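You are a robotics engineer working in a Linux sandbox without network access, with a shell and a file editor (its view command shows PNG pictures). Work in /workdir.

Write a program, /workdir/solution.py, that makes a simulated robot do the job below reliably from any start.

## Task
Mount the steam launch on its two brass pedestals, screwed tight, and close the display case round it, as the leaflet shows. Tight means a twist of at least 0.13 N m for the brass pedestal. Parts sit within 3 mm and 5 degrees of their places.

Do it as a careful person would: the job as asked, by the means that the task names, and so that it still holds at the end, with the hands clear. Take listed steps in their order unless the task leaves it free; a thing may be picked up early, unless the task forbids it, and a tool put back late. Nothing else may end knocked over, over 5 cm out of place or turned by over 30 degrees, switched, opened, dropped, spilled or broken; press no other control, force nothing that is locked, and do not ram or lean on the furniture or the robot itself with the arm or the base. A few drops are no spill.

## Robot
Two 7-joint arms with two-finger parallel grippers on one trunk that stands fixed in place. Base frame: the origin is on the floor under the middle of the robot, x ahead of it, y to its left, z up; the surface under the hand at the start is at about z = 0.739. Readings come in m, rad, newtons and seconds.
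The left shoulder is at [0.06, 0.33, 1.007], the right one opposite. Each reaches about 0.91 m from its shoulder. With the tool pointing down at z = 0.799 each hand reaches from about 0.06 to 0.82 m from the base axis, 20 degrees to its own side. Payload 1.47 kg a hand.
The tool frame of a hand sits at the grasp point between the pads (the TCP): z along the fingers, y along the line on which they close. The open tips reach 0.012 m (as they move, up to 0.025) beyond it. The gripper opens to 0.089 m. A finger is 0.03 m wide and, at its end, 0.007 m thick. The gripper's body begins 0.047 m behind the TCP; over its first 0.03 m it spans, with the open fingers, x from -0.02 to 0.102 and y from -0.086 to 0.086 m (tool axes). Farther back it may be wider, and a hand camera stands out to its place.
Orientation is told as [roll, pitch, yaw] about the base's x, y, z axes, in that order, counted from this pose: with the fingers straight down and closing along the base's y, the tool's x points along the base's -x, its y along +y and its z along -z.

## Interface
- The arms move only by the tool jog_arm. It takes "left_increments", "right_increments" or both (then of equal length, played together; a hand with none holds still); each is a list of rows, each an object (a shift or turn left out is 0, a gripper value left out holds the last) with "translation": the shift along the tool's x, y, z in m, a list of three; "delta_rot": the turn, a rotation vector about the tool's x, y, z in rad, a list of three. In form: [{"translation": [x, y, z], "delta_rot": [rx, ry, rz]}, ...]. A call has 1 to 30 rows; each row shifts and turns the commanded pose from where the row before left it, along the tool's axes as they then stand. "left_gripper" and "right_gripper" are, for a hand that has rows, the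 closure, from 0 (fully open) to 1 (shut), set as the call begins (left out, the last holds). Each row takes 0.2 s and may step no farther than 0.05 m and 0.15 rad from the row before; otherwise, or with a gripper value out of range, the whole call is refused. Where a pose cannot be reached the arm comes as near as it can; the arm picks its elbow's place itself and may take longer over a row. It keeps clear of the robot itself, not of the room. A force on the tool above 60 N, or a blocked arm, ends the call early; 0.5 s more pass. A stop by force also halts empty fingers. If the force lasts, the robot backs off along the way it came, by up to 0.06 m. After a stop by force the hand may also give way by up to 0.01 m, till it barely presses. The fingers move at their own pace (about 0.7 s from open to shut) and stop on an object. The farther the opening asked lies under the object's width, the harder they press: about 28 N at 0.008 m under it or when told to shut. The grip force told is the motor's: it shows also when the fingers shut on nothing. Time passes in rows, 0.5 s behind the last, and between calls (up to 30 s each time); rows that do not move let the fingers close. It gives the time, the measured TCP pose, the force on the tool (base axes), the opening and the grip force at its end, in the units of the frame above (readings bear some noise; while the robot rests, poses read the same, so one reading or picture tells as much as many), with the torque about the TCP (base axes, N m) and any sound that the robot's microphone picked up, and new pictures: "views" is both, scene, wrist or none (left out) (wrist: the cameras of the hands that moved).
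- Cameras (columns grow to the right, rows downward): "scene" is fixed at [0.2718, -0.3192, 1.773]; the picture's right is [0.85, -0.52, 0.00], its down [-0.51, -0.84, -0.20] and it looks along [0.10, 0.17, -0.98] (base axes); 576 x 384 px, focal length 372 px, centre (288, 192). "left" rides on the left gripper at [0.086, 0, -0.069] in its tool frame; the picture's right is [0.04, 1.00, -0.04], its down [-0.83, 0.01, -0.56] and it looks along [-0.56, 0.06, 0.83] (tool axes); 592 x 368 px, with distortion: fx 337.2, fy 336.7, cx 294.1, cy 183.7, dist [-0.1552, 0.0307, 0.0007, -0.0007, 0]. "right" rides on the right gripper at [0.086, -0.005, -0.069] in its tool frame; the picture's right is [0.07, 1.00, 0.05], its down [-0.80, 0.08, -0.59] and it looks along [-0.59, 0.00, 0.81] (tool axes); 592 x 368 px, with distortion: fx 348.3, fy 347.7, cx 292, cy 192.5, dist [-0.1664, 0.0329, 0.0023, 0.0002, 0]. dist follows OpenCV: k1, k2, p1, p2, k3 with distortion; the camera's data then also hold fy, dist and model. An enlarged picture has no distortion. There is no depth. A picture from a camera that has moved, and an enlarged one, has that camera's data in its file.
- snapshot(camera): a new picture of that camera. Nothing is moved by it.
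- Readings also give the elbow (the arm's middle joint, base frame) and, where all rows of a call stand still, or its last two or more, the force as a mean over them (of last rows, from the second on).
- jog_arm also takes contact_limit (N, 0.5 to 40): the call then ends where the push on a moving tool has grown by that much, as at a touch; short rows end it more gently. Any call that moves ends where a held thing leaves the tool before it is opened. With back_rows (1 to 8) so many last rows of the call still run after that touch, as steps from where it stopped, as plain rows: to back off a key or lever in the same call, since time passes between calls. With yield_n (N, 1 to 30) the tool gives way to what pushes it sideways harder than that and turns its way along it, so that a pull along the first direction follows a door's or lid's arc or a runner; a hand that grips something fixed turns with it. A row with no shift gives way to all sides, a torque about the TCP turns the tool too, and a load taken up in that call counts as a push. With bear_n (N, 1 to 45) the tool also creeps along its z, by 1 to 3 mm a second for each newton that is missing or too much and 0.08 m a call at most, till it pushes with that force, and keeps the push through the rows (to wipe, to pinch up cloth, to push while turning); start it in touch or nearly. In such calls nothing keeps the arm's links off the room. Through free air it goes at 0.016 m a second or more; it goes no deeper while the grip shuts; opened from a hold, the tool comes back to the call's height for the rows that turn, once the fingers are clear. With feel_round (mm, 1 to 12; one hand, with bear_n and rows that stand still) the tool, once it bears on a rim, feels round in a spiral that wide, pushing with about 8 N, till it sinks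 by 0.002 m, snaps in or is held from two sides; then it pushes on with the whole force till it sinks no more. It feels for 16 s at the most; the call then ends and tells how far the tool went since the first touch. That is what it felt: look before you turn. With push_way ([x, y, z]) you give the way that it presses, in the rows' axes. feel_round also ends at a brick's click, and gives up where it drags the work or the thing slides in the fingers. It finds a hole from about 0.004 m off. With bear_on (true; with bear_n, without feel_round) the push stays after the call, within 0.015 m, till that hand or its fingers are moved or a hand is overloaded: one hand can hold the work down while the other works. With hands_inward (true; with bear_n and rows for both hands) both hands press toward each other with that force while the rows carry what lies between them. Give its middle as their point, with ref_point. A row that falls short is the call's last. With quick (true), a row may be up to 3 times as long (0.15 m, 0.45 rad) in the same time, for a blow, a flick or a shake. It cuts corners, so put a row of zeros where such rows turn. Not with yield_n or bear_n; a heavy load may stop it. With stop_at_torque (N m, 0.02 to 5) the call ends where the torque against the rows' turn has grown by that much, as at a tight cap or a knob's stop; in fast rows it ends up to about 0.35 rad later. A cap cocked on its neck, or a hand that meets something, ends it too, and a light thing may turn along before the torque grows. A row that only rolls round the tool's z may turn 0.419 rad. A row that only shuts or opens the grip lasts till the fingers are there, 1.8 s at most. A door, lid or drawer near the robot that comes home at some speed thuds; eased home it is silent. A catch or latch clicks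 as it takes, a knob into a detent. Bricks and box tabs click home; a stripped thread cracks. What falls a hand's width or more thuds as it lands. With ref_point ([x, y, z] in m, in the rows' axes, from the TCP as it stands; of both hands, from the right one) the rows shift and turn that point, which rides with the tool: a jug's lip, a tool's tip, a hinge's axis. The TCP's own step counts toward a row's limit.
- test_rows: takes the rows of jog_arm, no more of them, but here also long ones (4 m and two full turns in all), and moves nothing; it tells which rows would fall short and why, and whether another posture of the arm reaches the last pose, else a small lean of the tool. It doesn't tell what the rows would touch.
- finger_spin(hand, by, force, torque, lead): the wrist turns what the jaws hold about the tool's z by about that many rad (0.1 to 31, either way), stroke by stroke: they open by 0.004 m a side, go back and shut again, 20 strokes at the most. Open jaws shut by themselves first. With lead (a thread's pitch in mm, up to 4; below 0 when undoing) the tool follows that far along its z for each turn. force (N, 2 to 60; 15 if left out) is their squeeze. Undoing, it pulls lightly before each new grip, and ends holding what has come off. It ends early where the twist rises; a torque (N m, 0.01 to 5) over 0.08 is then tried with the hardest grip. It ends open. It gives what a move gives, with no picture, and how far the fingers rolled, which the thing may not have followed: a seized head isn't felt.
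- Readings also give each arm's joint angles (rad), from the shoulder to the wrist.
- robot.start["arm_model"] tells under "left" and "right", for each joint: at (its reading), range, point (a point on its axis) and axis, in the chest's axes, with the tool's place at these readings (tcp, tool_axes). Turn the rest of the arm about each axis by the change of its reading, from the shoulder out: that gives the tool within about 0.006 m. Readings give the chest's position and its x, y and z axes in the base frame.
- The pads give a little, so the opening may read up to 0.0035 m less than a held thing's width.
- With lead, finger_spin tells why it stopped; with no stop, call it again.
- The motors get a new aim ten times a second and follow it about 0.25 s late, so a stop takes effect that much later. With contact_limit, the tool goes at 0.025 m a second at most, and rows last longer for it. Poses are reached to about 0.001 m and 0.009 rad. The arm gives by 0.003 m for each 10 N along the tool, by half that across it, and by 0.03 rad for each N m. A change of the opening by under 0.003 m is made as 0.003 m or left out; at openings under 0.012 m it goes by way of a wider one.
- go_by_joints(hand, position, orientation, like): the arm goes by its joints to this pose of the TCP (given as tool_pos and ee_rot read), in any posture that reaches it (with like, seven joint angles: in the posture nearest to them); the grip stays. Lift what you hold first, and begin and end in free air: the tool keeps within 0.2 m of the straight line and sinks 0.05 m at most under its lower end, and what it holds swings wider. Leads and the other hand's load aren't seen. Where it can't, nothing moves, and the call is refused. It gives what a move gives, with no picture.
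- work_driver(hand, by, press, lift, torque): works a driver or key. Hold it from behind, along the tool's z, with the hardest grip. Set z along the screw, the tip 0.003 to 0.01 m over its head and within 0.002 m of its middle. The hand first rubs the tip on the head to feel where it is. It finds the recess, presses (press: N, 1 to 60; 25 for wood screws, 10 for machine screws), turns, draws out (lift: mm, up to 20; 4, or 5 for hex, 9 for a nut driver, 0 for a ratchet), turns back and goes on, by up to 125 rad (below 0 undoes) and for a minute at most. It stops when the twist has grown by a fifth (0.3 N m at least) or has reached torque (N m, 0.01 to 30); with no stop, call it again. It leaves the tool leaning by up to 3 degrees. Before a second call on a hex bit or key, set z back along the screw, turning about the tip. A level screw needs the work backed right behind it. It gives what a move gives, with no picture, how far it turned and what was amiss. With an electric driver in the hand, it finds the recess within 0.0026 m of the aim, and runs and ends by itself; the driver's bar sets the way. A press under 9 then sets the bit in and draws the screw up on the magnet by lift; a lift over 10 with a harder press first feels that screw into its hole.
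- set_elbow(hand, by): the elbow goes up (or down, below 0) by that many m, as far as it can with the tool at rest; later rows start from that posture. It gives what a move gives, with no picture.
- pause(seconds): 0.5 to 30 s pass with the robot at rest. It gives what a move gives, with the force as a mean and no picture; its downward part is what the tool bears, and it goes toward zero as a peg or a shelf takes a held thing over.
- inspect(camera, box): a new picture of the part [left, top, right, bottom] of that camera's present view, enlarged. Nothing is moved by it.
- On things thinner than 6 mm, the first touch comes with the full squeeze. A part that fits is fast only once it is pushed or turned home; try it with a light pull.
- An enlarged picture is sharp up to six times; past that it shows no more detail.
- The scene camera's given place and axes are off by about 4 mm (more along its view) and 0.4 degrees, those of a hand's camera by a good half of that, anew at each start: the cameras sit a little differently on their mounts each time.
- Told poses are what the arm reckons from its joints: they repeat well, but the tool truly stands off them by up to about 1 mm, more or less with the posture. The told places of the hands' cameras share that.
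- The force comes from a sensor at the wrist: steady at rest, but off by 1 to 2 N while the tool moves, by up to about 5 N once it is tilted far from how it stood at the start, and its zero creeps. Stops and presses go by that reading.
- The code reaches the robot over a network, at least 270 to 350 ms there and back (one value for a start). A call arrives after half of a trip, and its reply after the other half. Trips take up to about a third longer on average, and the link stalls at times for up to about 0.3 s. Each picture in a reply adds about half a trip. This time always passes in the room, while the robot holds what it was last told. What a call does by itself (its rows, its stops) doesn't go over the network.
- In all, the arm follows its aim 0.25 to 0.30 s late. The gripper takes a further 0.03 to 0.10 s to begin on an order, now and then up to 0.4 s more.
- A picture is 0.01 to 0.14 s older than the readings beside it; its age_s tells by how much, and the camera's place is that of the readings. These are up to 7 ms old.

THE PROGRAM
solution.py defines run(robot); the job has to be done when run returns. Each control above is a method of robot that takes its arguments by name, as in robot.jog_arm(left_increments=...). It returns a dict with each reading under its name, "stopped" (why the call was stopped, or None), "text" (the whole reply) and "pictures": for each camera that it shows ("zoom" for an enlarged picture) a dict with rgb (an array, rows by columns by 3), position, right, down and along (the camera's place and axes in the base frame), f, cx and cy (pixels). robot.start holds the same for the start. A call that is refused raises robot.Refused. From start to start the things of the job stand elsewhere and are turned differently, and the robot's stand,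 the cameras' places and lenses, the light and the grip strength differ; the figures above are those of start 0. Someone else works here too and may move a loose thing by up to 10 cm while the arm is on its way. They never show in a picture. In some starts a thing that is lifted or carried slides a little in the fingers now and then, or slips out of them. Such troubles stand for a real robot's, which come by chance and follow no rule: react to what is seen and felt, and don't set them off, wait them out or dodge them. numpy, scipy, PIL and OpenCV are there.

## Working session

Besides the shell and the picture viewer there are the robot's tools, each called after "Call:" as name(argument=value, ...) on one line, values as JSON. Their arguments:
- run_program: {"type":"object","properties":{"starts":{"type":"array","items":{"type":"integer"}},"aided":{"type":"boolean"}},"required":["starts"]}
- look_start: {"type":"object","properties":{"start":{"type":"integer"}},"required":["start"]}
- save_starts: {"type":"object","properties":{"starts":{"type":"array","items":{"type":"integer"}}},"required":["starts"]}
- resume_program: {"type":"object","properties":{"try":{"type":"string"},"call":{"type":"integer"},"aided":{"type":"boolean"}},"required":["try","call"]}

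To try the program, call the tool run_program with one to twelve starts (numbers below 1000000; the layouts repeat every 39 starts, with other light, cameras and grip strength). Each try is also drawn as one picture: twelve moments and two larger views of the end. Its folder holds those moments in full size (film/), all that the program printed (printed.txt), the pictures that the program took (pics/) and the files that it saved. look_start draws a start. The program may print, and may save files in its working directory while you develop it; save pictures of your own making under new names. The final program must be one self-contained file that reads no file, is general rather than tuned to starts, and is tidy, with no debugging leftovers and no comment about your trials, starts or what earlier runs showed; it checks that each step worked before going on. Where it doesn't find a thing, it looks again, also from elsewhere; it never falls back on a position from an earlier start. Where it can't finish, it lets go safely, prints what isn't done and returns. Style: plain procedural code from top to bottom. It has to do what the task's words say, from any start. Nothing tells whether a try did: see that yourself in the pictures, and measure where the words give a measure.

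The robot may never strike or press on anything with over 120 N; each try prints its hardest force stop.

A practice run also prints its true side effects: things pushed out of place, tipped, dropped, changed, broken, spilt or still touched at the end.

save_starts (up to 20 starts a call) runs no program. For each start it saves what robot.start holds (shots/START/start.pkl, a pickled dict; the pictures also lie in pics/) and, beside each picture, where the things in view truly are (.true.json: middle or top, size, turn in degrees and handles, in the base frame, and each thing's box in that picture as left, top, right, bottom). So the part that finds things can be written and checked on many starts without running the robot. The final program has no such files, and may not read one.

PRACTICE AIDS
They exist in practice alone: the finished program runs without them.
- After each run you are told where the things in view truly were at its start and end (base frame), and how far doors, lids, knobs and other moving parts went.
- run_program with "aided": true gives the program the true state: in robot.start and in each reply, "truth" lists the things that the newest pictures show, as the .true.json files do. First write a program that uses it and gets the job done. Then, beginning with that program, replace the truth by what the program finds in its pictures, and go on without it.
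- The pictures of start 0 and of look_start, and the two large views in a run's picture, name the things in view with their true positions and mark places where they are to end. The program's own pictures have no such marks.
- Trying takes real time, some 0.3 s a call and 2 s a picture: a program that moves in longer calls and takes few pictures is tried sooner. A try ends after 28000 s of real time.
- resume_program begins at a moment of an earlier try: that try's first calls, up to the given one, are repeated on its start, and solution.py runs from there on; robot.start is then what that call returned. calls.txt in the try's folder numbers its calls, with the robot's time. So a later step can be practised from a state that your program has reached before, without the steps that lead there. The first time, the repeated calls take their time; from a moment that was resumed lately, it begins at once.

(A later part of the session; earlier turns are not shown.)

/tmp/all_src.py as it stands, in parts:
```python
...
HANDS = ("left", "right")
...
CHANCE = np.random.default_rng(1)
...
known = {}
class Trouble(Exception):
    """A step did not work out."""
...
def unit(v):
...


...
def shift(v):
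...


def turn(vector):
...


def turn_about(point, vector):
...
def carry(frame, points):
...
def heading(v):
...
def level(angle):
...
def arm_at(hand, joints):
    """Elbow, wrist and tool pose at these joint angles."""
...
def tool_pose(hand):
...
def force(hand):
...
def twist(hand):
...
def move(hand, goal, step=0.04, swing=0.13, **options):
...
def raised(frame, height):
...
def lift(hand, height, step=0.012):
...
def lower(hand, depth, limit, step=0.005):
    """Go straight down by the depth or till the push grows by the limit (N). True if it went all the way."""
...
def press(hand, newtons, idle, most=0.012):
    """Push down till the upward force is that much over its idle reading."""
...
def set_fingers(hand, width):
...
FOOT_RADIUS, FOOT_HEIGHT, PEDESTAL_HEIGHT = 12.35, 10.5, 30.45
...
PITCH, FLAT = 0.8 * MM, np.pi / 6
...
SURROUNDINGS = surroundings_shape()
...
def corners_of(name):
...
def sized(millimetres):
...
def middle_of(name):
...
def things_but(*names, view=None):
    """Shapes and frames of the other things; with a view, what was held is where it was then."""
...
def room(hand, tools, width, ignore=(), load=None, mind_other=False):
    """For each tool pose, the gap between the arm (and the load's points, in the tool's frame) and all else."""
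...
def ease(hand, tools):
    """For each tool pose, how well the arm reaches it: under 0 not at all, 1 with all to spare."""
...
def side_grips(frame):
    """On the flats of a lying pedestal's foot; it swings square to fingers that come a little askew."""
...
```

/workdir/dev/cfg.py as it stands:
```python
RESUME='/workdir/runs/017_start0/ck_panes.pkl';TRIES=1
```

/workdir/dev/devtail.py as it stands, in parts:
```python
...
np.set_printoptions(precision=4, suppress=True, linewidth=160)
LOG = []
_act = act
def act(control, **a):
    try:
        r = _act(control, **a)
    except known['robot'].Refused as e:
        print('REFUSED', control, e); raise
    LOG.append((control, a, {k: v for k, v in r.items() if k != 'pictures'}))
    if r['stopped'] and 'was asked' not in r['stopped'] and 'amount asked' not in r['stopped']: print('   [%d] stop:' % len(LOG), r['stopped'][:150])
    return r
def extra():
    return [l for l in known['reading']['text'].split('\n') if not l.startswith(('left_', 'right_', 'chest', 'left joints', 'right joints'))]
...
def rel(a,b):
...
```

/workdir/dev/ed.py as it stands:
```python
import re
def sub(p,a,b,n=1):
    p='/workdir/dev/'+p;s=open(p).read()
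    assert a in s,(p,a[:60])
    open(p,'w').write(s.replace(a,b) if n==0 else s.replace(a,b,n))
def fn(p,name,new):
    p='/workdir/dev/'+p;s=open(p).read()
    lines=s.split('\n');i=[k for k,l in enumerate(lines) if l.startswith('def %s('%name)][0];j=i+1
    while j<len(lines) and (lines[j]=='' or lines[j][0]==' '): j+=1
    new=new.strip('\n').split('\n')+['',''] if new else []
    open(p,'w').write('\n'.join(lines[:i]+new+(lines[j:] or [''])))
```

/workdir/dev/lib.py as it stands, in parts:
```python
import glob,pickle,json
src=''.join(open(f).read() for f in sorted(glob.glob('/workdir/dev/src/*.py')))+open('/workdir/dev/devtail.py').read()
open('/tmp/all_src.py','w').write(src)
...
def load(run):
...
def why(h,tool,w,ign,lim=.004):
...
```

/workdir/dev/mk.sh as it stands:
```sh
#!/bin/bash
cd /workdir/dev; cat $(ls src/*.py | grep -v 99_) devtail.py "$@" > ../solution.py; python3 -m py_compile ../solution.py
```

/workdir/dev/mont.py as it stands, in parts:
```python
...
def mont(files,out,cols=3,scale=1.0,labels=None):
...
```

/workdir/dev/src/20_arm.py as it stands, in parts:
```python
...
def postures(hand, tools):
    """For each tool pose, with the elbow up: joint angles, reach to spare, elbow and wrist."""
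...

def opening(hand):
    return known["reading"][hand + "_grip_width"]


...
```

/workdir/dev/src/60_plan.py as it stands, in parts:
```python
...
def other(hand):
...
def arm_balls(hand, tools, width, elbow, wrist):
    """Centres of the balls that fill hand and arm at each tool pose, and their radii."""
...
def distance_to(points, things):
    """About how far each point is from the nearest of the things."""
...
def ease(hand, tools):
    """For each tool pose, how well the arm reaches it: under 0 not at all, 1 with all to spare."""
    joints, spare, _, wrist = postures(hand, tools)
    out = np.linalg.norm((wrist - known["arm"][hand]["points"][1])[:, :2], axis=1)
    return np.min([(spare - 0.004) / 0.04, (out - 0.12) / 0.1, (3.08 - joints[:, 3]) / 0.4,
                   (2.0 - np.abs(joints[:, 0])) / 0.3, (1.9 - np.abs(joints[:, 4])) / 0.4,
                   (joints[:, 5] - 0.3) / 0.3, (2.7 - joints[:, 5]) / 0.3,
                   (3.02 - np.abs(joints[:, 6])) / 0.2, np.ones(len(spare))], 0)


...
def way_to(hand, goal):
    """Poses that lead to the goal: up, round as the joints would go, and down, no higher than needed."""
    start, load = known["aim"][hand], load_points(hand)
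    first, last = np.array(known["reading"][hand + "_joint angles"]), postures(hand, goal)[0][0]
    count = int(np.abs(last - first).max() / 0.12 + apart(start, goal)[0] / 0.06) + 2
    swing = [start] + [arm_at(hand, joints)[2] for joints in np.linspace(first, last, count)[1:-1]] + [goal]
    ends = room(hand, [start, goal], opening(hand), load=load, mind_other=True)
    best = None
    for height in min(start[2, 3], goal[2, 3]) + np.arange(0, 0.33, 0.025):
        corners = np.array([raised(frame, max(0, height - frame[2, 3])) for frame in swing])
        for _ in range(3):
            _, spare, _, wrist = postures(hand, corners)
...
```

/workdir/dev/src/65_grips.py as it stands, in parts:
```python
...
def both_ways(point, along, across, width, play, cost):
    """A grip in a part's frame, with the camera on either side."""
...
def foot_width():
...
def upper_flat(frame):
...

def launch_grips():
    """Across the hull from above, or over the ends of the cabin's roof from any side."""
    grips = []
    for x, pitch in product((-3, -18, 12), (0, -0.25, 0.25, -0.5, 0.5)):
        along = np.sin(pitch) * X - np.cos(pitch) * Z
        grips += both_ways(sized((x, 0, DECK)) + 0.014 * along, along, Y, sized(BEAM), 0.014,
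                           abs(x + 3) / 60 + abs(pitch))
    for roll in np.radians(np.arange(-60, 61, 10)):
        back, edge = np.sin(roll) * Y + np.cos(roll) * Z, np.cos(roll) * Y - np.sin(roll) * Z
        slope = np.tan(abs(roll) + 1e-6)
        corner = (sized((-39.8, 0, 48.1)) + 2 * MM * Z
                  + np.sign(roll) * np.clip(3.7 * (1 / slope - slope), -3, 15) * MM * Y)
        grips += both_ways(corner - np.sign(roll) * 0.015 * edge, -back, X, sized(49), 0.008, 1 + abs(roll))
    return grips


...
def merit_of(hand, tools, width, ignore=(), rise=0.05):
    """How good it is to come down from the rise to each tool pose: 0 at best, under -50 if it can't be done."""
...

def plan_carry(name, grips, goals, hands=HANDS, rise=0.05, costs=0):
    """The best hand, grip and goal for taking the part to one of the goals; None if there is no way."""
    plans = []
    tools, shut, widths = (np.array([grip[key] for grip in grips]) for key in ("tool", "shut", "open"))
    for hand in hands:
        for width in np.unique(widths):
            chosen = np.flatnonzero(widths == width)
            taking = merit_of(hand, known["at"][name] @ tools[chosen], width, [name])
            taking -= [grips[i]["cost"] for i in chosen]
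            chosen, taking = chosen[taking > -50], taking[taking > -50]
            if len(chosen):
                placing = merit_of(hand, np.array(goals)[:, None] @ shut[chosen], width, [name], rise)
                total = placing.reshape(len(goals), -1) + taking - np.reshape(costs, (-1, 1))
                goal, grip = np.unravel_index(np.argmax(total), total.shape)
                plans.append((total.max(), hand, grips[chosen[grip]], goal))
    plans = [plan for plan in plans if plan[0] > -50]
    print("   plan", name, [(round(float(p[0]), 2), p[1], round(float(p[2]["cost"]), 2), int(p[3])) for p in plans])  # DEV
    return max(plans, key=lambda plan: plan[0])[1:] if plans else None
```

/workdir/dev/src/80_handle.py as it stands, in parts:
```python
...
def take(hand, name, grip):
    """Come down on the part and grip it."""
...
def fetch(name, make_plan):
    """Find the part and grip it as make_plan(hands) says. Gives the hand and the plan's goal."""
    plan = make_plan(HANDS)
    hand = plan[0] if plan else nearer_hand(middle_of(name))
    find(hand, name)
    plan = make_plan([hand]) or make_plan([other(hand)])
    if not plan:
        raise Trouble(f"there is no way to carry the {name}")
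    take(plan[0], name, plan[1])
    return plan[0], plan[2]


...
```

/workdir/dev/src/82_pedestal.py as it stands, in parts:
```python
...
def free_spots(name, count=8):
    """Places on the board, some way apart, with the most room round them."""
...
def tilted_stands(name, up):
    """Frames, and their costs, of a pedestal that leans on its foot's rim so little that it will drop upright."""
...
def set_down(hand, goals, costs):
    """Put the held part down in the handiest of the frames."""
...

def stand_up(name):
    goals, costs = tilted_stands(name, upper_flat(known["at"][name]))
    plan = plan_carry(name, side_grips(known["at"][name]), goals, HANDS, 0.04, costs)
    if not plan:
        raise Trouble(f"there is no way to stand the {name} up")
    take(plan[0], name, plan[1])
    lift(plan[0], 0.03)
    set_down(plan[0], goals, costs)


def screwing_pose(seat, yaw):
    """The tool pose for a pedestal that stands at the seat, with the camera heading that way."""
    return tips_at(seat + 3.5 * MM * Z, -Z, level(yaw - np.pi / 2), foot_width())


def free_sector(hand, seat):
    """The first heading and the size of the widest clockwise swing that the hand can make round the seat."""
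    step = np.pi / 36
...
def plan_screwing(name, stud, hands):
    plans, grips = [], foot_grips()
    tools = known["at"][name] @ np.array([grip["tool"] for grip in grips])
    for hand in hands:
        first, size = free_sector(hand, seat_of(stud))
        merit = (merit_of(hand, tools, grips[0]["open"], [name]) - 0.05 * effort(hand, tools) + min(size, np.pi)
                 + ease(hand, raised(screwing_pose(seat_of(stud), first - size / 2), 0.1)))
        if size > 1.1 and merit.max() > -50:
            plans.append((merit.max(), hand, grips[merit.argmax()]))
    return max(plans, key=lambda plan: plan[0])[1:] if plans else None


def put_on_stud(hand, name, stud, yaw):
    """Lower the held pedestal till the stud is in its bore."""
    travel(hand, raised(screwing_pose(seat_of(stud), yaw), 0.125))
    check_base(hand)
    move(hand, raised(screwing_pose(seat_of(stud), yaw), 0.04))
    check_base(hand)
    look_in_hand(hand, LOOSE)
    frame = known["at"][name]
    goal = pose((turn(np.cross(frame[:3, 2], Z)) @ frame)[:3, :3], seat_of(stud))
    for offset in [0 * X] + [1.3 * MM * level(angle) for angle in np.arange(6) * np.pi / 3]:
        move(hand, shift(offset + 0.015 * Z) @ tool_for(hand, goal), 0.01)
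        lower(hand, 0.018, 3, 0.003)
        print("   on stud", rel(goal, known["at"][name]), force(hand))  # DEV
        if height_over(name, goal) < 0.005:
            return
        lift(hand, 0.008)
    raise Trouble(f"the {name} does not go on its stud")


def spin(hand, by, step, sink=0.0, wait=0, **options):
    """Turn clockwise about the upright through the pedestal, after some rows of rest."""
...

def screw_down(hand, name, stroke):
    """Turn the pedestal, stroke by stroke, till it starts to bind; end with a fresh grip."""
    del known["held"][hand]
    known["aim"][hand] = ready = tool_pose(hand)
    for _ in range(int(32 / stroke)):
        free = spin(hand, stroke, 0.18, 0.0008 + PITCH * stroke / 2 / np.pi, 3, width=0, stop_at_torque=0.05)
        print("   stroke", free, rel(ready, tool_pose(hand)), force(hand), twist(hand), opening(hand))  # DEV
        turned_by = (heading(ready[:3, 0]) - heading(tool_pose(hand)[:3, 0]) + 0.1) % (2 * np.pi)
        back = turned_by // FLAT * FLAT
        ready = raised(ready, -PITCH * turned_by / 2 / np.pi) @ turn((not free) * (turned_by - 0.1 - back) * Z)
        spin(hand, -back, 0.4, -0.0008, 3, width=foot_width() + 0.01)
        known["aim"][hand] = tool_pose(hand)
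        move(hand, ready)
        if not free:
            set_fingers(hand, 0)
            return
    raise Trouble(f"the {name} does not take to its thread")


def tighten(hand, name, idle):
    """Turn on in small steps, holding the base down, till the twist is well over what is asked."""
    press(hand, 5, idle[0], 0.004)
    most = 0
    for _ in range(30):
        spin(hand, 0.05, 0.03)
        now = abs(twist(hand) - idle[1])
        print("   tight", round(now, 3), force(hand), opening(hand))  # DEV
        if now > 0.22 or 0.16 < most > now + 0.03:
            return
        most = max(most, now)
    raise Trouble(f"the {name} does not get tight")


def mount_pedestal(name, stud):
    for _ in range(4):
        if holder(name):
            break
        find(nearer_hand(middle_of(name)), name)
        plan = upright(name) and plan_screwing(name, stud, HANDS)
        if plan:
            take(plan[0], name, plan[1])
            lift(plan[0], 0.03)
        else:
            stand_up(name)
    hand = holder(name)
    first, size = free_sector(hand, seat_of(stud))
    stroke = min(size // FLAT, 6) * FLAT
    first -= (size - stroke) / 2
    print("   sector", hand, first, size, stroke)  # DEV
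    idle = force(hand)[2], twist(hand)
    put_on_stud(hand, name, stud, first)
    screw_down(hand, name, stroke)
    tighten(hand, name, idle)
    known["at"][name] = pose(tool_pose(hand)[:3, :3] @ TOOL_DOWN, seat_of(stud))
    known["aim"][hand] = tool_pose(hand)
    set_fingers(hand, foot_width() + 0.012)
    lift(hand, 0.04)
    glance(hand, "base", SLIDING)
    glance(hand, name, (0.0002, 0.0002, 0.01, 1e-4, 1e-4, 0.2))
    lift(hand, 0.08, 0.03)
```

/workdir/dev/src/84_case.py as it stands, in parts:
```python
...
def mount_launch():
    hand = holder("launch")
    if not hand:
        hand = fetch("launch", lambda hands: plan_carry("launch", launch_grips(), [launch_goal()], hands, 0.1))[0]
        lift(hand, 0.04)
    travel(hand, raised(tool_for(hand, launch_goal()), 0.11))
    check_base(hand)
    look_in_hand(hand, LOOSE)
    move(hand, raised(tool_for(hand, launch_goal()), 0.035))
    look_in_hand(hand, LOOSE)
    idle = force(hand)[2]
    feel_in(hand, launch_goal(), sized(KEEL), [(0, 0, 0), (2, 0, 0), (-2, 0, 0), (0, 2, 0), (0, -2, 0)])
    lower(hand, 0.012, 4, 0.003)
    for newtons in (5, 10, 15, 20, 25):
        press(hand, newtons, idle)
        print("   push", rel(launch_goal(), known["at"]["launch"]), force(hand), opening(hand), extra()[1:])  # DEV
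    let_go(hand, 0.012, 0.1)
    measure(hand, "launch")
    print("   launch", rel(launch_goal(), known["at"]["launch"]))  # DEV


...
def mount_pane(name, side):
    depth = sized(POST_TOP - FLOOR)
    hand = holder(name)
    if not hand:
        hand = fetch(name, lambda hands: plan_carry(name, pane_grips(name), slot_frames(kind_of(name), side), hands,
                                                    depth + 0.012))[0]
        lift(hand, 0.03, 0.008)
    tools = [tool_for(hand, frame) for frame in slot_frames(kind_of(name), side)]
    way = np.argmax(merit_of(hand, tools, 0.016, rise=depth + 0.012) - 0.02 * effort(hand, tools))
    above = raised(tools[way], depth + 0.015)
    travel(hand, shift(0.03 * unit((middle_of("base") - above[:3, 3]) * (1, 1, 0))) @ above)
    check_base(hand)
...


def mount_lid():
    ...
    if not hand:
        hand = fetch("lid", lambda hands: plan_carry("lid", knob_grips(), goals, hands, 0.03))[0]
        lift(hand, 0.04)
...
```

```bash
cd /workdir/dev; python3 - <<'E'
from ed import *
sub('devtail.py',"    return r\n","""    for l in r['text'].split('\\n'):
        if l and not l.startswith(('left_','right_','chest','left joints','right joints','time','stopped','taken','stops so far')) and 'cx and cy' not in l: print('   [%d] >> %s'%(len(LOG),l[:160]))
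    return r
""")
E
cat > t5.py <<'E'
from lib import *
V,L=load('020_start0')
n='pedestal 2';g=side_grips(known['at'][n]);tools=np.array([x['tool'] for x in g]);w=g[0]['open']
for i in (0,1,6,7,12,13,18,19): print(i,ease('left',known['at'][n]@tools[i]));why('left',known['at'][n]@tools[i],w,[n],.002)
from PIL import Image
mont([v['rgb'] for v in V[-4:-2]]+[np.array(Image.open('/workdir/start0/pics/000_left.png').convert('RGB'))],'/tmp/m.png',3,1)
E
python3 t5.py
```

```text
0 [1.]
   board -1.34 [-10.5   21.92  13.65]
   short pane 1 -25.54 [ -0.  22. -92.]
   short pane 2 -13.25 [ -0.    41.71 -60.35]
1 [1.]
   board -1.34 [ 10.5  -21.92  13.65]
   short pane 1 -25.54 [  0. -22. -92.]
   short pane 2 -13.25 [  0.   -41.71 -60.35]
6 [1.]
   board -0.53 [-10.5   21.92  13.65]
   base -5.54 [ -0.   -38.42 -35.35]
   short pane 1 -27.15 [ -0.  22. -92.]
   short pane 2 -10.74 [ -0.    41.71 -60.35]
7 [1.]
   board -0.53 [ 10.5  -21.92  13.65]
   base -5.54 [  0.    38.42 -35.35]
   short pane 1 -27.15 [  0. -22. -92.]
   short pane 2 -10.74 [  0.   -41.71 -60.35]
12 [0.7118]
   board 0.76 [-11.5   20.92  21.15]
   base -13.34 [  0.   -41.71 -60.35]
   short pane 1 -28.24 [  0.  22. -92.]
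   short pane 2 -6.61 [  0.    41.71 -60.35]
13 [0.7118]
   board 0.76 [ 11.5  -20.92  21.15]
   base -13.34 [ -0.    41.71 -60.35]
   short pane 1 -28.24 [  0. -22. -92.]
   short pane 2 -6.61 [  0.   -41.71 -60.35]
18 [-0.0084]
   board 1.87 [-11.5   20.92  21.15]
   base -12.92 [  0.   -41.71 -60.35]
   short pane 1 -9.74 [  0.  22. -92.]
19 [-0.0084]
   board 1.87 [ 11.5  -20.92  21.15]
   base -12.92 [  0.    41.71 -60.35]
   short pane 1 -14.27 [ 95.1    0.25 -80.8 ]
```

View /tmp/m.png

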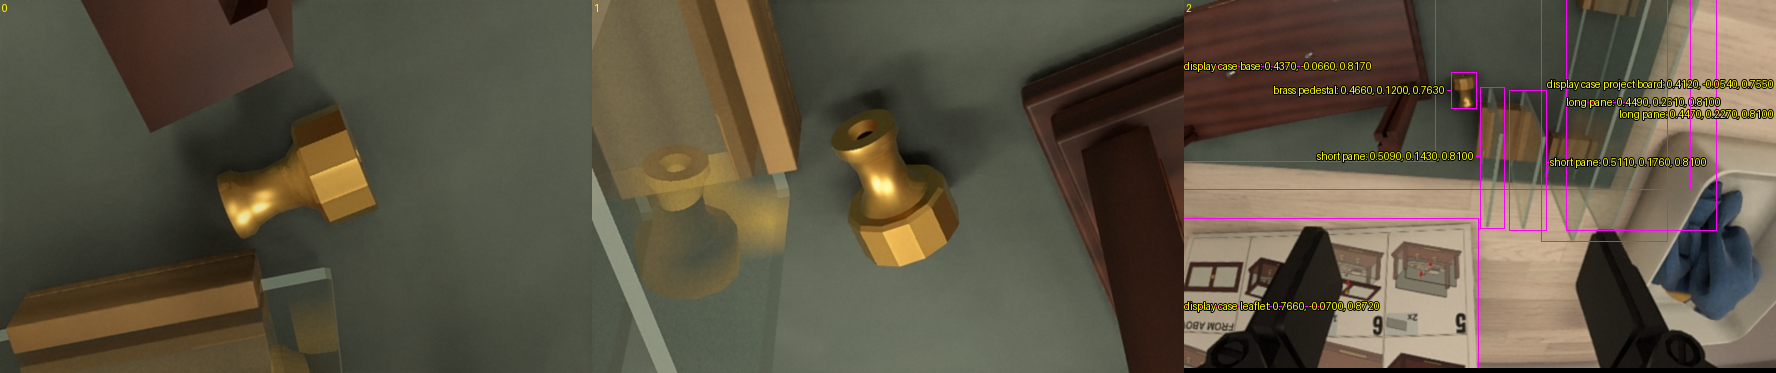

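```bash
cd /workdir/dev; python3 - <<'E'
from ed import *
sub('src/65_grips.py','def launch_grips():','''def any_grips(frame):
    """Any way to get hold of a pedestal: on two flats or end to end, with any part of the finger tips."""
    up, grips = frame[2, :3], []
    pinches = [(level(i * FLAT), foot_width(), FOOT_HEIGHT / 2) for i in range(6)]
    for across, width, height in pinches + [(Z, sized(PEDESTAL_HEIGHT), PEDESTAL_HEIGHT / 2)]:
        if abs(across @ up) < 0.6:
            aside = unit(np.cross(across, up))
            for lean, off, depth in product(np.linspace(-1, 1, 11), (0, -0.01, 0.01), (0.002, 0.005, 0.009)):
                along = np.sin(lean) * aside + np.cos(lean) * np.cross(across, aside)
                grips += both_ways(sized(height) * Z + depth * along + off * np.cross(across, along), along, across,
                                   width, 0.009, abs(lean) / 2 + abs(across @ up) + 30 * abs(off) + 0.002 / depth)
    return grips


def launch_grips():''')
fn('src/65_grips.py','plan_carry','''
def plan_carry(name, grips, goals, hands=HANDS, rise=0.05, costs=0):
    """The best hand and grip, and their merit, for taking the part to one of the goals; None if there is no way."""
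    plans = []
    tools, shut, widths, prices = (np.array([grip[key] for grip in grips]) for key in ("tool", "shut", "open", "cost"))
    for hand, width in product(hands, np.unique(widths)):
        chosen = np.flatnonzero(widths == width)
        merit = merit_of(hand, known["at"][name] @ tools[chosen], width, [name]) - prices[chosen]
        chosen, merit = chosen[merit > -50], merit[merit > -50]
        if len(chosen) and len(goals):
            placing = merit_of(hand, np.array(goals)[:, None] @ shut[chosen], width, [name], rise)
            merit += np.max(placing.reshape(len(goals), -1) - np.reshape(costs, (-1, 1)), 0)
        if np.any(merit > -50):
            plans.append((hand, grips[chosen[merit.argmax()]], merit.max()))
    print("   plan", name, [(p[0], round(float(p[2]), 2), round(float(p[1]["cost"]), 2)) for p in plans])  # DEV
    return max(plans, key=lambda plan: plan[2], default=None)
''')
fn('src/82_pedestal.py','stand_up','''
def stand_up(name):
    """Set a lying pedestal on its foot; one that is hemmed in is only brought into the open."""
    frame = known["at"][name]
    goals, costs = tilted_stands(name, upper_flat(frame))
    plan = abs(frame[2, 2]) < 0.5 and plan_carry(name, side_grips(frame), goals, HANDS, 0.04, costs)
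    if not plan:
        under = np.r_[middle_of(name)[:2], carry(frame, corners_of(name))[:, 2].min()]
        goals = np.array([shift(point) @ turn(yaw * Z) @ shift(-under) @ frame
                          for point in free_spots(name)[:4] for yaw in np.arange(12) * np.pi / 6])
        plan, costs = plan_carry(name, any_grips(frame), []), CHANCE.uniform(0, 0.1, len(goals))
    if not plan:
        raise Trouble(f"there is no room to take the {name}")
    take(plan[0], name, plan[1])
    lift(plan[0], 0.03)
    set_down(plan[0], goals, costs)
''')
sub('src/80_handle.py',"Gives the hand and the plan's goal.","Gives the hand.")
sub('src/80_handle.py',"return plan[0], plan[2]","return plan[0]")
sub('src/84_case.py',"hands, 0.1))[0]","hands, 0.1))")
sub('src/84_case.py',"depth + 0.012))[0]","depth + 0.012))")
sub('src/84_case.py',"hands, 0.03))[0]","hands, 0.03))")
sub('src/82_pedestal.py','''    known["aim"][hand] = ready = tool_pose(hand)
''','''    known["aim"][hand] = tool = tool_pose(hand)
    ready = turn_about(carry(tool, 0.02 * Z), np.cross(tool[:3, 2], -Z)) @ tool
''')
sub('src/82_pedestal.py','spin(hand, 0.05, 0.03)','spin(hand, 0.08 if most < 0.11 else 0.035, 0.03)')
E
python3 - <<'E'
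from lib import *
V,L=load('020_start0')
n='pedestal 2';import time;t=time.time()
p=plan_carry(n,any_grips(known['at'][n]),[]);print(time.time()-t, known['at'][n]@p[1]['tool'])
E
```

```text
   plan pedestal 2 [('left', -3.68, 1.36), ('right', -1.82, 1.36)]
1.0233750343322754 [[-0.8145 -0.1275  0.566   0.4435]
 [-0.1374  0.9902  0.0254  0.1177]
 [-0.5637 -0.057  -0.824   0.7817]
 [ 0.      0.      0.      1.    ]]
```

```bash
cd /workdir/dev; cat > res.sh <<'E'
#!/bin/bash
cd /workdir/dev; if [ "$1" = none ]; then echo "RESUME=None;TRIES=${2:-1}" > cfg.py; else echo "RESUME='$(ls /workdir/runs/$1/ck_$2.pkl)';TRIES=${3:-1}" > cfg.py; grep "checkpoint $2 " /workdir/runs/$1/printed.txt; fi; ./mk.sh cfg.py exp9.py
E
chmod +x res.sh; ./res.sh 020_start0 p1; tail -1 ../runs/020_start0/calls.txt
```

```text
== checkpoint p1 call 139 t 350.3
148 370.9 s snapshot
```

Call:
resume_program(try="020_start0", call=139, aided=true)

```text
start 0: the program ran to its end; ended at 445 s after 38 calls; force stops 0; side effects: pedestal is still touched; picture: runs/021_start0/film.png
truly, at the start (base frame, m): display case base middle [0.437, -0.066, 0.817], turned -80.0 degrees; model steam launch middle [0.271, 0.125, 0.789], turned 87.0 degrees; display case lid middle [0.392, -0.388, 0.766], turned 6.0 degrees; long pane middle [0.449, 0.261, 0.81], turned -3.0 degrees; short pane middle [0.511, 0.176, 0.81], turned -3.0 degrees; long pane middle [0.447, 0.227, 0.81], turned -3.0 degrees; short pane middle [0.509, 0.143, 0.81], turned -3.0 degrees; brass pedestal middle [0.466, 0.12, 0.763], turned 97.0 degrees; brass pedestal middle [0.308, -0.197, 0.763], turned 23.0 degrees; display case project board middle [0.412, -0.054, 0.755], turned -93.0 degrees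; display case leaflet middle [0.766, -0.07, 0.872], turned -85.0 degrees
truly, at the end (base frame, m): display case base middle [0.436, -0.067, 0.817], turned -80.0 degrees; model steam launch middle [0.271, 0.125, 0.789], turned 87.0 degrees; display case lid middle [0.392, -0.388, 0.766], turned 6.0 degrees; long pane middle [0.449, 0.261, 0.81], turned -3.0 degrees; short pane middle [0.511, 0.177, 0.81], turned -3.0 degrees; long pane middle [0.447, 0.227, 0.81], turned -3.0 degrees; short pane middle [0.509, 0.143, 0.81], turned -4.0 degrees; brass pedestal middle [0.311, -0.092, 0.809], turned 175.0 degrees; brass pedestal middle [0.444, -0.109, 0.787], turned 111.0 degrees; display case project board middle [0.412, -0.054, 0.755], turned -93.0 degrees
   [2] >> right hand out of reach, approached as far as the arm can: row 1
   elbow right [42.94 61.89  6.99] 357.8
   hunt pedestal 2 0.22 [ 30. 179.  11.] 0.02
measure pedestal 2 left 0.93 err [ 0.1 -0.4 -0.8] 0.001
   plan pedestal 2 []
   plan pedestal 2 [('left', -2.37, 0.7), ('right', -1.67, 0.7)]
   glance pedestal 2 1.0 [0.16 0.25 0.02] mm [-0.  0. -0.] mrad
   grip pedestal 2 right 23.6 23.85 [ 1.53  0.57 -0.84] mm [1.5 4.  1.9] mrad
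   down 0.0 [ 1.54 -0.44  0.13] mm [ 0.   0.6 -0.1] mrad [-0.6  0.4  0.3]
   hunt pedestal 2 0.25 [-109.  -67.   11.] 0.02
measure pedestal 2 right 0.96 err [-0.1  0.8 -0.4] 0.003
   plan pedestal 2 [('left', -0.5, 0.0), ('right', -0.84, 0.0)]
   glance pedestal 2 0.92 [ 0.3  -0.13  0.31] mm [ 0. -0. -0.] mrad
   grip pedestal 2 left 24.0 23.85 [-0.23 -0.03 -0.01] mm [ 2.   2.  -1.7] mrad
   [36] >> left hand out of reach, approached as far as the arm can: row 14 (row 14: the arm would meet the other arm; short by 0.002 m and 0.087 rad)
TROUBLE the left hand was stopped on its way
```

```bash
cd /workdir/dev; python3 - <<'E'
from lib import *
V,L=load('021_start0')
for h in HANDS: print(h,tool_pose(h)[:3,2:].T,known['reading'][h+'_joint angles'],arm_at(h,known['reading'][h+'_joint angles'])[:2])
print(room('left',tool_pose('left'),.03,mind_other=True),room('left',tool_pose('left'),.03))
E
ls ../runs/021_start0/film | tail -3
```

```text
left [[ 0.6378  0.3234 -0.699 ]
 [ 0.2999 -0.0983  0.8218]] [1.314, 0.454, 0.054, 1.991, -0.885, 1.154, 1.646] (array([0.1017, 0.1597, 1.2474]), array([ 0.1546, -0.1147,  1.0346]))
right [[-0.001   0.0017 -1.    ]
 [ 0.2973 -0.5292  1.067 ]] [-0.188, -0.628, -0.367, 2.269, -0.213, 1.473, 0.569] (array([-0.0738, -0.3236,  1.2728]), array([ 0.2298, -0.4953,  1.314 ]))
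[0.0226] [0.0226]
09_384s.png
10_432s.png
11_445s.png
```

```bash
cd /workdir/dev; python3 - <<'E'
from ed import *
fn('src/60_plan.py','room','''
def room(hand, tools, width, ignore=(), load=None, parked=True):
    """For each tool pose, the gap between the arm (and the load's points, in the tool's frame) and all else.

    The other arm counts as parked, or as where it is now.
    """
    tools = np.reshape(tools, (-1, 4, 4))
    centres, radii = arm_balls(hand, tools, width, *postures(hand, tools)[2:])
    if load is not None:
        centres = np.concatenate([np.einsum("nij,kj->nki", tools[:, :3, :3], load) + tools[:, None, :3, 3], centres], 1)
        radii = np.r_[np.zeros(len(load)), radii]
    things = things_but(*ignore, *known["held"].get(hand, ())[:1]) + [(SURROUNDINGS, known["at"]["board"])]
    gaps = distance_to(centres, things)
    for side, girth, count in ((hand, 0.11, -8), (other(hand), 0.14, None)):
        column = centres[:, :count] - shoulder_of(side)
        column[..., 2] = np.maximum(column[..., 2], 0)
        gaps[:, :count] = np.minimum(gaps[:, :count], np.linalg.norm(column, axis=-1) - girth)
    if not parked or other(hand) in known["parked"]:
        joints = (postures(other(hand), known["parked"][other(hand)])[0][0] if parked else joints_of(other(hand)))
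        elbow, wrist, tool = arm_at(other(hand), joints)
        theirs, their_radii = arm_balls(other(hand), tool[None], opening(other(hand)), elbow[None], wrist[None])
        between_arms = cdist(centres.reshape(-1, 3), theirs[0, -30:]) - their_radii[-30:]
        gaps = np.minimum(gaps, between_arms.min(1).reshape(gaps.shape) - 0.03)
    return (gaps - radii).min(1)
''')
sub('src/60_plan.py','mind_other=True','parked=False',0)
sub('src/20_arm.py','def opening(hand):','''def shoulder_of(hand):
    return known["arm"][hand]["points"][1]


def joints_of(hand):
    return np.array(known["reading"][hand + "_joint angles"])


def opening(hand):''')
for f in('60_plan','82_pedestal'): sub('src/%s.py'%f,'known["arm"][hand]["points"][1]','shoulder_of(hand)',0)
sub('src/60_plan.py','np.array(known["reading"][hand + "_joint angles"])','joints_of(hand)')
sub('src/60_plan.py','known["reading"][hand + "_joint angles"]','joints_of(hand)')
sub('devtail.py',"if l and not","if l and control!='set_elbow' and not")
E
./res.sh 020_start0 p1
```

```text
== checkpoint p1 call 139 t 350.3
```

Call:
resume_program(try="020_start0", call=139, aided=true)

```text
start 0: the program ran to its end; ended at 564 s after 102 calls; force stops 0; side effects: pedestal is still touched; picture: runs/022_start0/film.png
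truly, at the start (base frame, m): display case base middle [0.437, -0.066, 0.817], turned -80.0 degrees; model steam launch middle [0.271, 0.125, 0.789], turned 87.0 degrees; display case lid middle [0.392, -0.388, 0.766], turned 6.0 degrees; long pane middle [0.449, 0.261, 0.81], turned -3.0 degrees; short pane middle [0.511, 0.176, 0.81], turned -3.0 degrees; long pane middle [0.447, 0.227, 0.81], turned -3.0 degrees; short pane middle [0.509, 0.143, 0.81], turned -3.0 degrees; brass pedestal middle [0.466, 0.12, 0.763], turned 97.0 degrees; brass pedestal middle [0.308, -0.197, 0.763], turned 23.0 degrees; display case project board middle [0.412, -0.054, 0.755], turned -93.0 degrees; display case leaflet middle [0.766, -0.07, 0.872], turned -85.0 degrees
truly, at the end (base frame, m): display case base middle [0.436, -0.067, 0.817], turned -80.0 degrees; model steam launch middle [0.271, 0.125, 0.789], turned 87.0 degrees; display case lid middle [0.392, -0.388, 0.766], turned 6.0 degrees; long pane middle [0.449, 0.26, 0.81], turned -3.0 degrees; short pane middle [0.511, 0.177, 0.81], turned -3.0 degrees; long pane middle [0.447, 0.226, 0.81], turned -3.0 degrees; short pane middle [0.509, 0.145, 0.81], turned -3.0 degrees; brass pedestal middle [0.429, -0.025, 0.789], turned -5.0 degrees; brass pedestal middle [0.444, -0.109, 0.787], turned 111.0 degrees; display case project board middle [0.412, -0.054, 0.755], turned -93.0 degrees; display case leaflet middle [0.766, -0.07, 0.872], turned -85.0 degrees
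0.63] mm [ 0.3  4.9 -2.6] mrad [-0.4  0.3  0.5]
   hunt pedestal 2 0.21 [-109.  -70.   11.] 0.07
measure pedestal 2 right 0.92 err [ 0.4  0.1 -0.1] 0.002
   plan pedestal 2 [('left', -1.03, 0.0), ('right', -0.81, 0.0)]
   glance pedestal 2 0.96 [ 0.26 -0.12 -0.43] mm [-0.  0. -0.] mrad
   grip pedestal 2 right 24.0 23.85 [ 0.44 -0.52  0.63] mm [ 0.7  5.6 -2.5] mrad
   down 0.92 [-0.63  0.15 -0.5 ] mm [ 0.2  1.9 -0.8] mrad [-0.4  0.   0.4]
   hunt pedestal 2 0.26 [-105.  -72.    1.] 0.98
measure pedestal 2 right 0.9 err [-0.2  0.1  0.2] 1.0
   glance pedestal 2 0.9 [ 0.27 -0.13 -0.2 ] mm [ 0.  0. -0.] mrad
   grip pedestal 2 left 23.6 23.85 [-0.22 -0.58 -0.45] mm [-0.6  0.  -3.8] mrad
   sector left 0.19465857337355041 4.1887902047863905 3.141592653589793
   glance base 0.95 [ 0.63 -0.13  0.  ] mm [-0.  -0.  -1.1] mrad
   glance base 0.9 [ 0.07 -0.05 -0.  ] mm [-0.  -0.  -0.1] mrad
   glance pedestal 2 0.98 [-0.05  0.65 -0.75] mm [ 1.7  4.8 -5.8] mrad
   on stud [-0.04  0.41  7.54] mm [-3.3 -0.2  0. ] mrad [ 0.3  0.5 -1.2]
   on stud [-0.59 -1.42  8.34] mm [-3.3 -0.2  0. ] mrad [0.5 0.3 0.3]
   on stud [ 0.6  -1.03  8.14] mm [-3.3 -0.2  0. ] mrad [ 0.8 -0.1 -0.1]
   on stud [0.94 0.74 2.14] mm [-3.3 -0.2  0. ] mrad [ 0.9 -1.  -2.2]
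   stroke False [ 0.39 -0.31  0.3 ] mm [  -2.1    7.8 2321.2] mrad [0.6 0.8 0.5] -0.02 0.0236
   tight 0.03 [-0.7  2.1  4.7] 0.0236
   tight 0.02 [-1.3  1.3  3.7] 0.0236
   tight 0.03 [-0.8  2.   4.1] 0.0236
   tight 0.02 [-0.6  1.5  4.2] 0.0236
   tight 0.02 [-0.8  1.2  3.7] 0.0236
   tight 0.03 [-0.5  1.   4.3] 0.0236
   tight 0.02 [-0.6  1.9  4. ] 0.0236
   tight 0.02 [-0.9  1.7  4.1] 0.0236
   tight 0.03 [-1.1  1.7  3.9] 0.0236
   tight 0.02 [-0.7  2.   4.3] 0.0236
   tight 0.02 [-0.9  1.3  4.1] 0.0236
   tight 0.02 [-1.   0.9  3.8] 0.0236
   tight 0.02 [-0.7  2.   3.9] 0.0236
   tight 0.02 [-1.1  1.2  4.1] 0.0236
   tight 0.01 [-0.3  1.9  3.8] 0.0236
   tight 0.01 [ 0.8 -0.1  3.2] 0.0236
   tight 0.01 [1.4 0.4 3.2] 0.0236
   tight 0.02 [1.4 0.4 3.5] 0.0236
   tight 0.01 [-0.6  1.4  4.4] 0.0236
   tight 0.02 [1.  0.6 3.3] 0.0236
   tight 0.02 [1.  0.2 2.8] 0.0236
   tight 0.02 [1.1 0.7 3.4] 0.0236
   tight 0.01 [ 0.5 -0.2  3.6] 0.0236
   tight 0.02 [1.4 0.3 3.4] 0.0236
   tight 0.02 [-1.4  1.3  4.6] 0.0236
   tight 0.02 [1.5 0.1 3.6] 0.0236
   tight 0.02 [ 1.1 -0.1  3.5] 0.0236
   tight 0.03 [ 2.4 -0.8  1.6] 0.0236
   tight 0.02 [0.7 0.4 2.9] 0.0236
   tight 0.02 [1.2 0.  2.9] 0.0236
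TROUBLE the pedestal 2 does not get tight
```

```bash
cd /workdir/dev; python3 - <<'E'
from ed import *
fn('src/82_pedestal.py','tighten','')
fn('src/82_pedestal.py','screw_down','''
def tighten(hand, stroke, idle):
    """Turn on in small steps, holding the base down. True once the twist is well over what is asked."""
    set_fingers(hand, 0)
    press(hand, 5, idle[0], 0.004)
    most = gone = 0
    while gone < stroke and (gone < 0.3 or most > 0.06):
        step = 0.08 if most < 0.11 else 0.035
        spin(hand, step, 0.03)
        now, gone = abs(twist(hand) - idle[1]), gone + step
        print("   tight", round(now, 3), force(hand), opening(hand))  # DEV
        if now > 0.21 or (most > 0.16 and now < most - 0.03):
            return True
        most = max(most, now)
    return False


def screw_down(hand, name, stroke, idle):
    """Turn the pedestal stroke by stroke, gripping flat after flat, till it is tight."""
    del known["held"][hand]
    known["aim"][hand] = tool = tool_pose(hand)
    ready, free = turn_about(carry(tool, 0.02 * Z), np.cross(tool[:3, 2], -Z)) @ tool, True
    for _ in range(int(32 / stroke) + 6):
        if free:
            free = spin(hand, stroke, 0.15, 0.0008 + PITCH * stroke / 2 / np.pi, 3, width=0, stop_at_torque=0.07)
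        elif tighten(hand, stroke, idle):
            return
        else:
            free = abs(twist(hand) - idle[1]) < 0.06
        print("   stroke", free, rel(ready, tool_pose(hand)), force(hand), twist(hand), opening(hand))  # DEV
        gone = (heading(ready[:3, 0]) - heading(tool_pose(hand)[:3, 0]) + 0.5) % (2 * np.pi) - 0.5
        back = np.round(gone / FLAT - 0.3) * FLAT
        spin(hand, -back, 0.4, -0.0008, 3, width=foot_width() + 0.01)
        ready, known["aim"][hand] = raised(ready, -PITCH * back / 2 / np.pi), tool_pose(hand)
        move(hand, ready @ turn((gone - back) * Z))
    raise Trouble(f"the {name} does not get tight")
''')
sub('src/82_pedestal.py','''    screw_down(hand, name, stroke)
    tighten(hand, name, idle)
''','''    screw_down(hand, name, stroke, idle)
''')
sub('src/82_pedestal.py','lower(hand, 0.018, 3, 0.003)','lower(hand, 0.015, 8, 0.003)')
sub('src/82_pedestal.py','''    stroke = min(size // FLAT, 6) * FLAT
    first -= (size - stroke) / 2
''','''    stroke = min(size // FLAT - 1, 6) * FLAT
    first -= (size - stroke - FLAT) / 2 + 0.2 * FLAT
''')
sub('src/82_pedestal.py','if size > 1.1 and','if size > 2 * FLAT and')
sub('devtail.py',"LOG = []\n","""LOG = []
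import builtins,os
def print(*a,**k):
    s=' '.join(map(str,a))
    if 'robot' not in known or not hasattr(known['robot'],'jog_arm'): return builtins.print(s)
    open('log.txt','a').write('%d %s\\n'%(len(LOG)+known.get('call0',0),s))
    if s.startswith(('TROUBLE','Trace','Not done','Trouble','Done')) or '>>' in s: builtins.print(len(LOG)+known.get('call0',0),s[-900:])
""")
E
sed -i 's/printed.txt/log.txt/' res.sh; sed -i 's/ \/workdir\/runs\/$1\/log.txt/ -h \/workdir\/runs\/$1\/*.txt/' res.sh; ./res.sh 020_start0 p1
```

```text
== checkpoint p1 call 139 t 350.3
```

Call:
resume_program(try="020_start0", call=139, aided=true)

```text
start 0: the program ran to its end; ended at 755 s after 179 calls; force stops 0; side effects: end pane is still touched; picture: runs/023_start0/film.png
truly, at the start (base frame, m): display case base middle [0.437, -0.066, 0.817], turned -80.0 degrees; model steam launch middle [0.271, 0.125, 0.789], turned 87.0 degrees; display case lid middle [0.392, -0.388, 0.766], turned 6.0 degrees; long pane middle [0.449, 0.261, 0.81], turned -3.0 degrees; short pane middle [0.511, 0.176, 0.81], turned -3.0 degrees; long pane middle [0.447, 0.227, 0.81], turned -3.0 degrees; short pane middle [0.509, 0.143, 0.81], turned -3.0 degrees; brass pedestal middle [0.466, 0.12, 0.763], turned 97.0 degrees; brass pedestal middle [0.308, -0.197, 0.763], turned 23.0 degrees; display case project board middle [0.412, -0.054, 0.755], turned -93.0 degrees; display case leaflet middle [0.766, -0.07, 0.872], turned -85.0 degrees
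truly, at the end (base frame, m): display case base middle [0.437, -0.067, 0.817], turned -80.0 degrees; model steam launch middle [0.437, -0.067, 0.827], turned -80.0 degrees; display case lid middle [0.392, -0.388, 0.766], turned 6.0 degrees; long pane middle [0.449, 0.26, 0.81], turned -3.0 degrees; short pane middle [0.416, 0.058, 0.936], turned 10.0 degrees; long pane middle [0.447, 0.226, 0.81], turned -3.0 degrees; short pane middle [0.458, -0.192, 0.827], turned 10.0 degrees; brass pedestal middle [0.43, -0.025, 0.787], turned -107.0 degrees; brass pedestal middle [0.444, -0.109, 0.787], turned 111.0 degrees; display case project board middle [0.413, -0.054, 0.755], turned -93.0 degrees; display case leaflet middle [0.766, -0.07, 0.872], turned -85.0 degrees
316 TROUBLE the short pane 2 sticks
```

```bash
cd /workdir/runs; tail -n +22 023*/log.txt | cut -c1-170
```

```text
194    glance pedestal 2 1.0 [ 0.32 -0.37 -0.59] mm [2.7 5.9 2.9] mrad
196    on stud [-1.15  0.58  8.48] mm [0.2 7.9 2. ] mrad [ 0.7 -0.2  0. ]
199    on stud [-1.37 -1.15  8.38] mm [0.2 7.9 2. ] mrad [0.4 0.4 0.3]
202    on stud [0.18 0.03 1.98] mm [ 1.2  5.9 -0. ] mrad [ 0.7  0.  -0.1]
203    stroke True [ 0.68 -0.04  0.5 ] mm [    4.7    -3.1 -3138. ] mrad [-0.6  1.6  4.2] 0.03 0.0236
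206    stroke True [ 0.11 -1.1   1.  ] mm [   -3.1    -3.1 -3131. ] mrad [0.4 0.4 2.6] 0.02 0.0236
209    stroke True [ 0.94 -0.16  0.6 ] mm [    0.    -0. -3130.] mrad [0.2 3.7 4.2] 0.02 0.0236
212    stroke True [ 0.49 -0.11  0.4 ] mm [   -4.6    -3.2 -3119. ] mrad [-0.6  1.5  3.8] 0.02 0.0236
215    stroke True [0.79 0.53 0.8 ] mm [   -3.1    -0.  -3110. ] mrad [2.7 2.  1.3] 0.02 0.0236
218    stroke False [ 1.12 -0.09  0.2 ] mm [   -7.8    -0.  -3132. ] mrad [0.6 0.8 0.2] -0.07 0.0236
223    tight 0.11 [-1.1  2.2  3.9] 0.0236
224    tight 0.11 [-0.7  1.9  4. ] 0.0236
225    tight 0.13 [-1.3  1.8  3.9] 0.0236
226    tight 0.14 [-1.7  2.   3.9] 0.0236
227    tight 0.16 [-1.2  1.8  4. ] 0.0236
228    tight 0.16 [-1.4  2.   4. ] 0.0236
229    tight 0.18 [-0.9  1.7  3.9] 0.0236
230    tight 0.2 [-1.3  1.5  4.1] 0.0236
231    tight 0.19 [-1.4  1.5  3.9] 0.0236
232    tight 0.22 [-1.4  1.8  4. ] 0.0236
235    glance base 0.86 [0.43 0.25 0.  ] mm [-0.  -0.  -1.9] mrad
236    glance pedestal 2 0.94 [-0.22  0.15 -0.09] mm [ 0.  -0.  10.3] mrad
237 == checkpoint p2 call 237 t 594.9
237    plan launch [('left', -1.0, 1.0), ('left', -0.0, 0.0), ('right', -1.0, 1.0), ('right', 0.0, 0.0)]
239    elbow left [ 41.6  -61.62   7.58] 602.1
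245    hunt launch 0.26 [-148.  177.   -0.] 1.0
245 measure launch right 0.91 err [ 0.1 -0.1  0.6] 1.0
245    plan launch [('right', -1.0, 1.0), ('right', 0.0, 0.0)]
247    glance launch 0.82 [ 0.02 -0.33 -0.04] mm [-0. -0.  0.] mrad
250    grip launch right 43.9 44.98 [-0.13 -0.41 -0.31] mm [ 3.6  3.7 -1.5] mrad
255    glance base 0.99 [-0.68  0.13 -0.  ] mm [-0.   0.  -2.9] mrad
256    glance launch 0.84 [-0.07 -0.75 -0.65] mm [-8.1  0.5  2.7] mrad
258    glance launch 0.85 [0.22 0.68 0.57] mm [ 1.5  2.2 -2.4] mrad
259    over [ 0.37 -0.16  5.22] mm [5.4 2.4 0.2] mrad
260    feel (0, 0, 0) [ 0.22  0.16 -8.58] mm [5.4 2.4 0.2] mrad [-0.4  0.1 -1.1] [0.0, -0.03, 0.0]
263    push [0.14 0.26 0.5 ] mm [5.4 4.4 0.2] mrad [-1.8 -1.1  4.5] 0.0439 []
265    push [0.07 0.43 0.4 ] mm [4.4 4.4 2.2] mrad [-3.8 -2.9 10.7] 0.0439 []
266    push [0.09 0.44 0.41] mm [2.4 2.4 1.1] mrad [-5.2 -3.8 14.5] 0.0439 []
268    push [-0.01  0.76  0.51] mm [2.4 3.4 3.1] mrad [-7.5 -5.8 20.6] 0.0439 []
271    push [-0.17  1.14  0.41] mm [5.4 3.4 1.2] mrad [-9.2 -6.2 25.9] 0.0439 []
278    hunt launch 0.1 [16. -7. 12.] 1.0
278 measure launch right 0.92 err [0.3 0.2 1.1] 1.0
278    launch [0.26 0.79 1.21] mm [ 5.5 -0.4  3.9] mrad
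278 == checkpoint launch call 278 t 673.7
278    plan short pane 1 [('left', -0.2, 0.2), ('right', 0.0, 0.0)]
282 measure short pane 1 right 0.93 err [0.1 0.4 1.5] 1.0
282    plan short pane 1 [('right', 0.0, 0.0)]
284    glance short pane 1 0.74 [-0.   -0.13 -0.  ] mm [0. 0. 0.] mrad
287    grip short pane 1 right 2.9 2.88 [-0.24 -0.27  0.06] mm [-0.1 -2.8  1.9] mrad
291    glance base 0.94 [ 0.09 -0.22  0.  ] mm [-0.   0.   3.1] mrad
293    over [ 0.49 -0.38  5.14] mm [ 0.  -5.8  0.2] mrad
294    feel (0, 0, 0) [ 0.75 -0.18 -7.66] mm [-2.  -2.8  0.2] mrad [-0.2  0.1 -0.5] [0.0, -0.02, -0.01]
295    down [ 0.53 -0.03  1.59] mm [ 0.  -2.8  0.2] mrad [0.8 0.6 0.2] -0.7 [0.01, 0.0, -0.01]
297 == checkpoint s1 call 297 t 716.0
297    plan short pane 2 [('left', 0.0, 0.0), ('right', -0.04, 0.0)]
304 measure short pane 2 left 0.93 err [ 0.3  0.2 -0. ] 1.0
304    plan short pane 2 [('left', 0.0, 0.0)]
306    glance short pane 2 0.88 [0.   0.07 0.  ] mm [ 0.  0. -0.] mrad
309    grip short pane 2 left 2.9 2.88 [ 0.45 -0.11 -0.37] mm [0.5 9.  2.4] mrad
312    glance base 0.92 [0.33 0.44 0.  ] mm [-0.  -0.  -1.1] mrad
314    over [ 0.04 -0.81  5.1 ] mm [-0.  -3.  -3.7] mrad
315    feel (0, 0, 0) [ 0.01 -0.19 -3.3 ] mm [ 2.  -3.  -2.7] mrad [ 0.3  0.5 -0.8] [-0.06, 0.06, 0.0]
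316    down [  0.1   -0.43 108.45] mm [ 0.  -2.  -0.7] mrad [ 0.9  1.2 -0.8] -0.6 [-0.09, 0.15, 0.01]
316 TROUBLE the short pane 2 sticks
```

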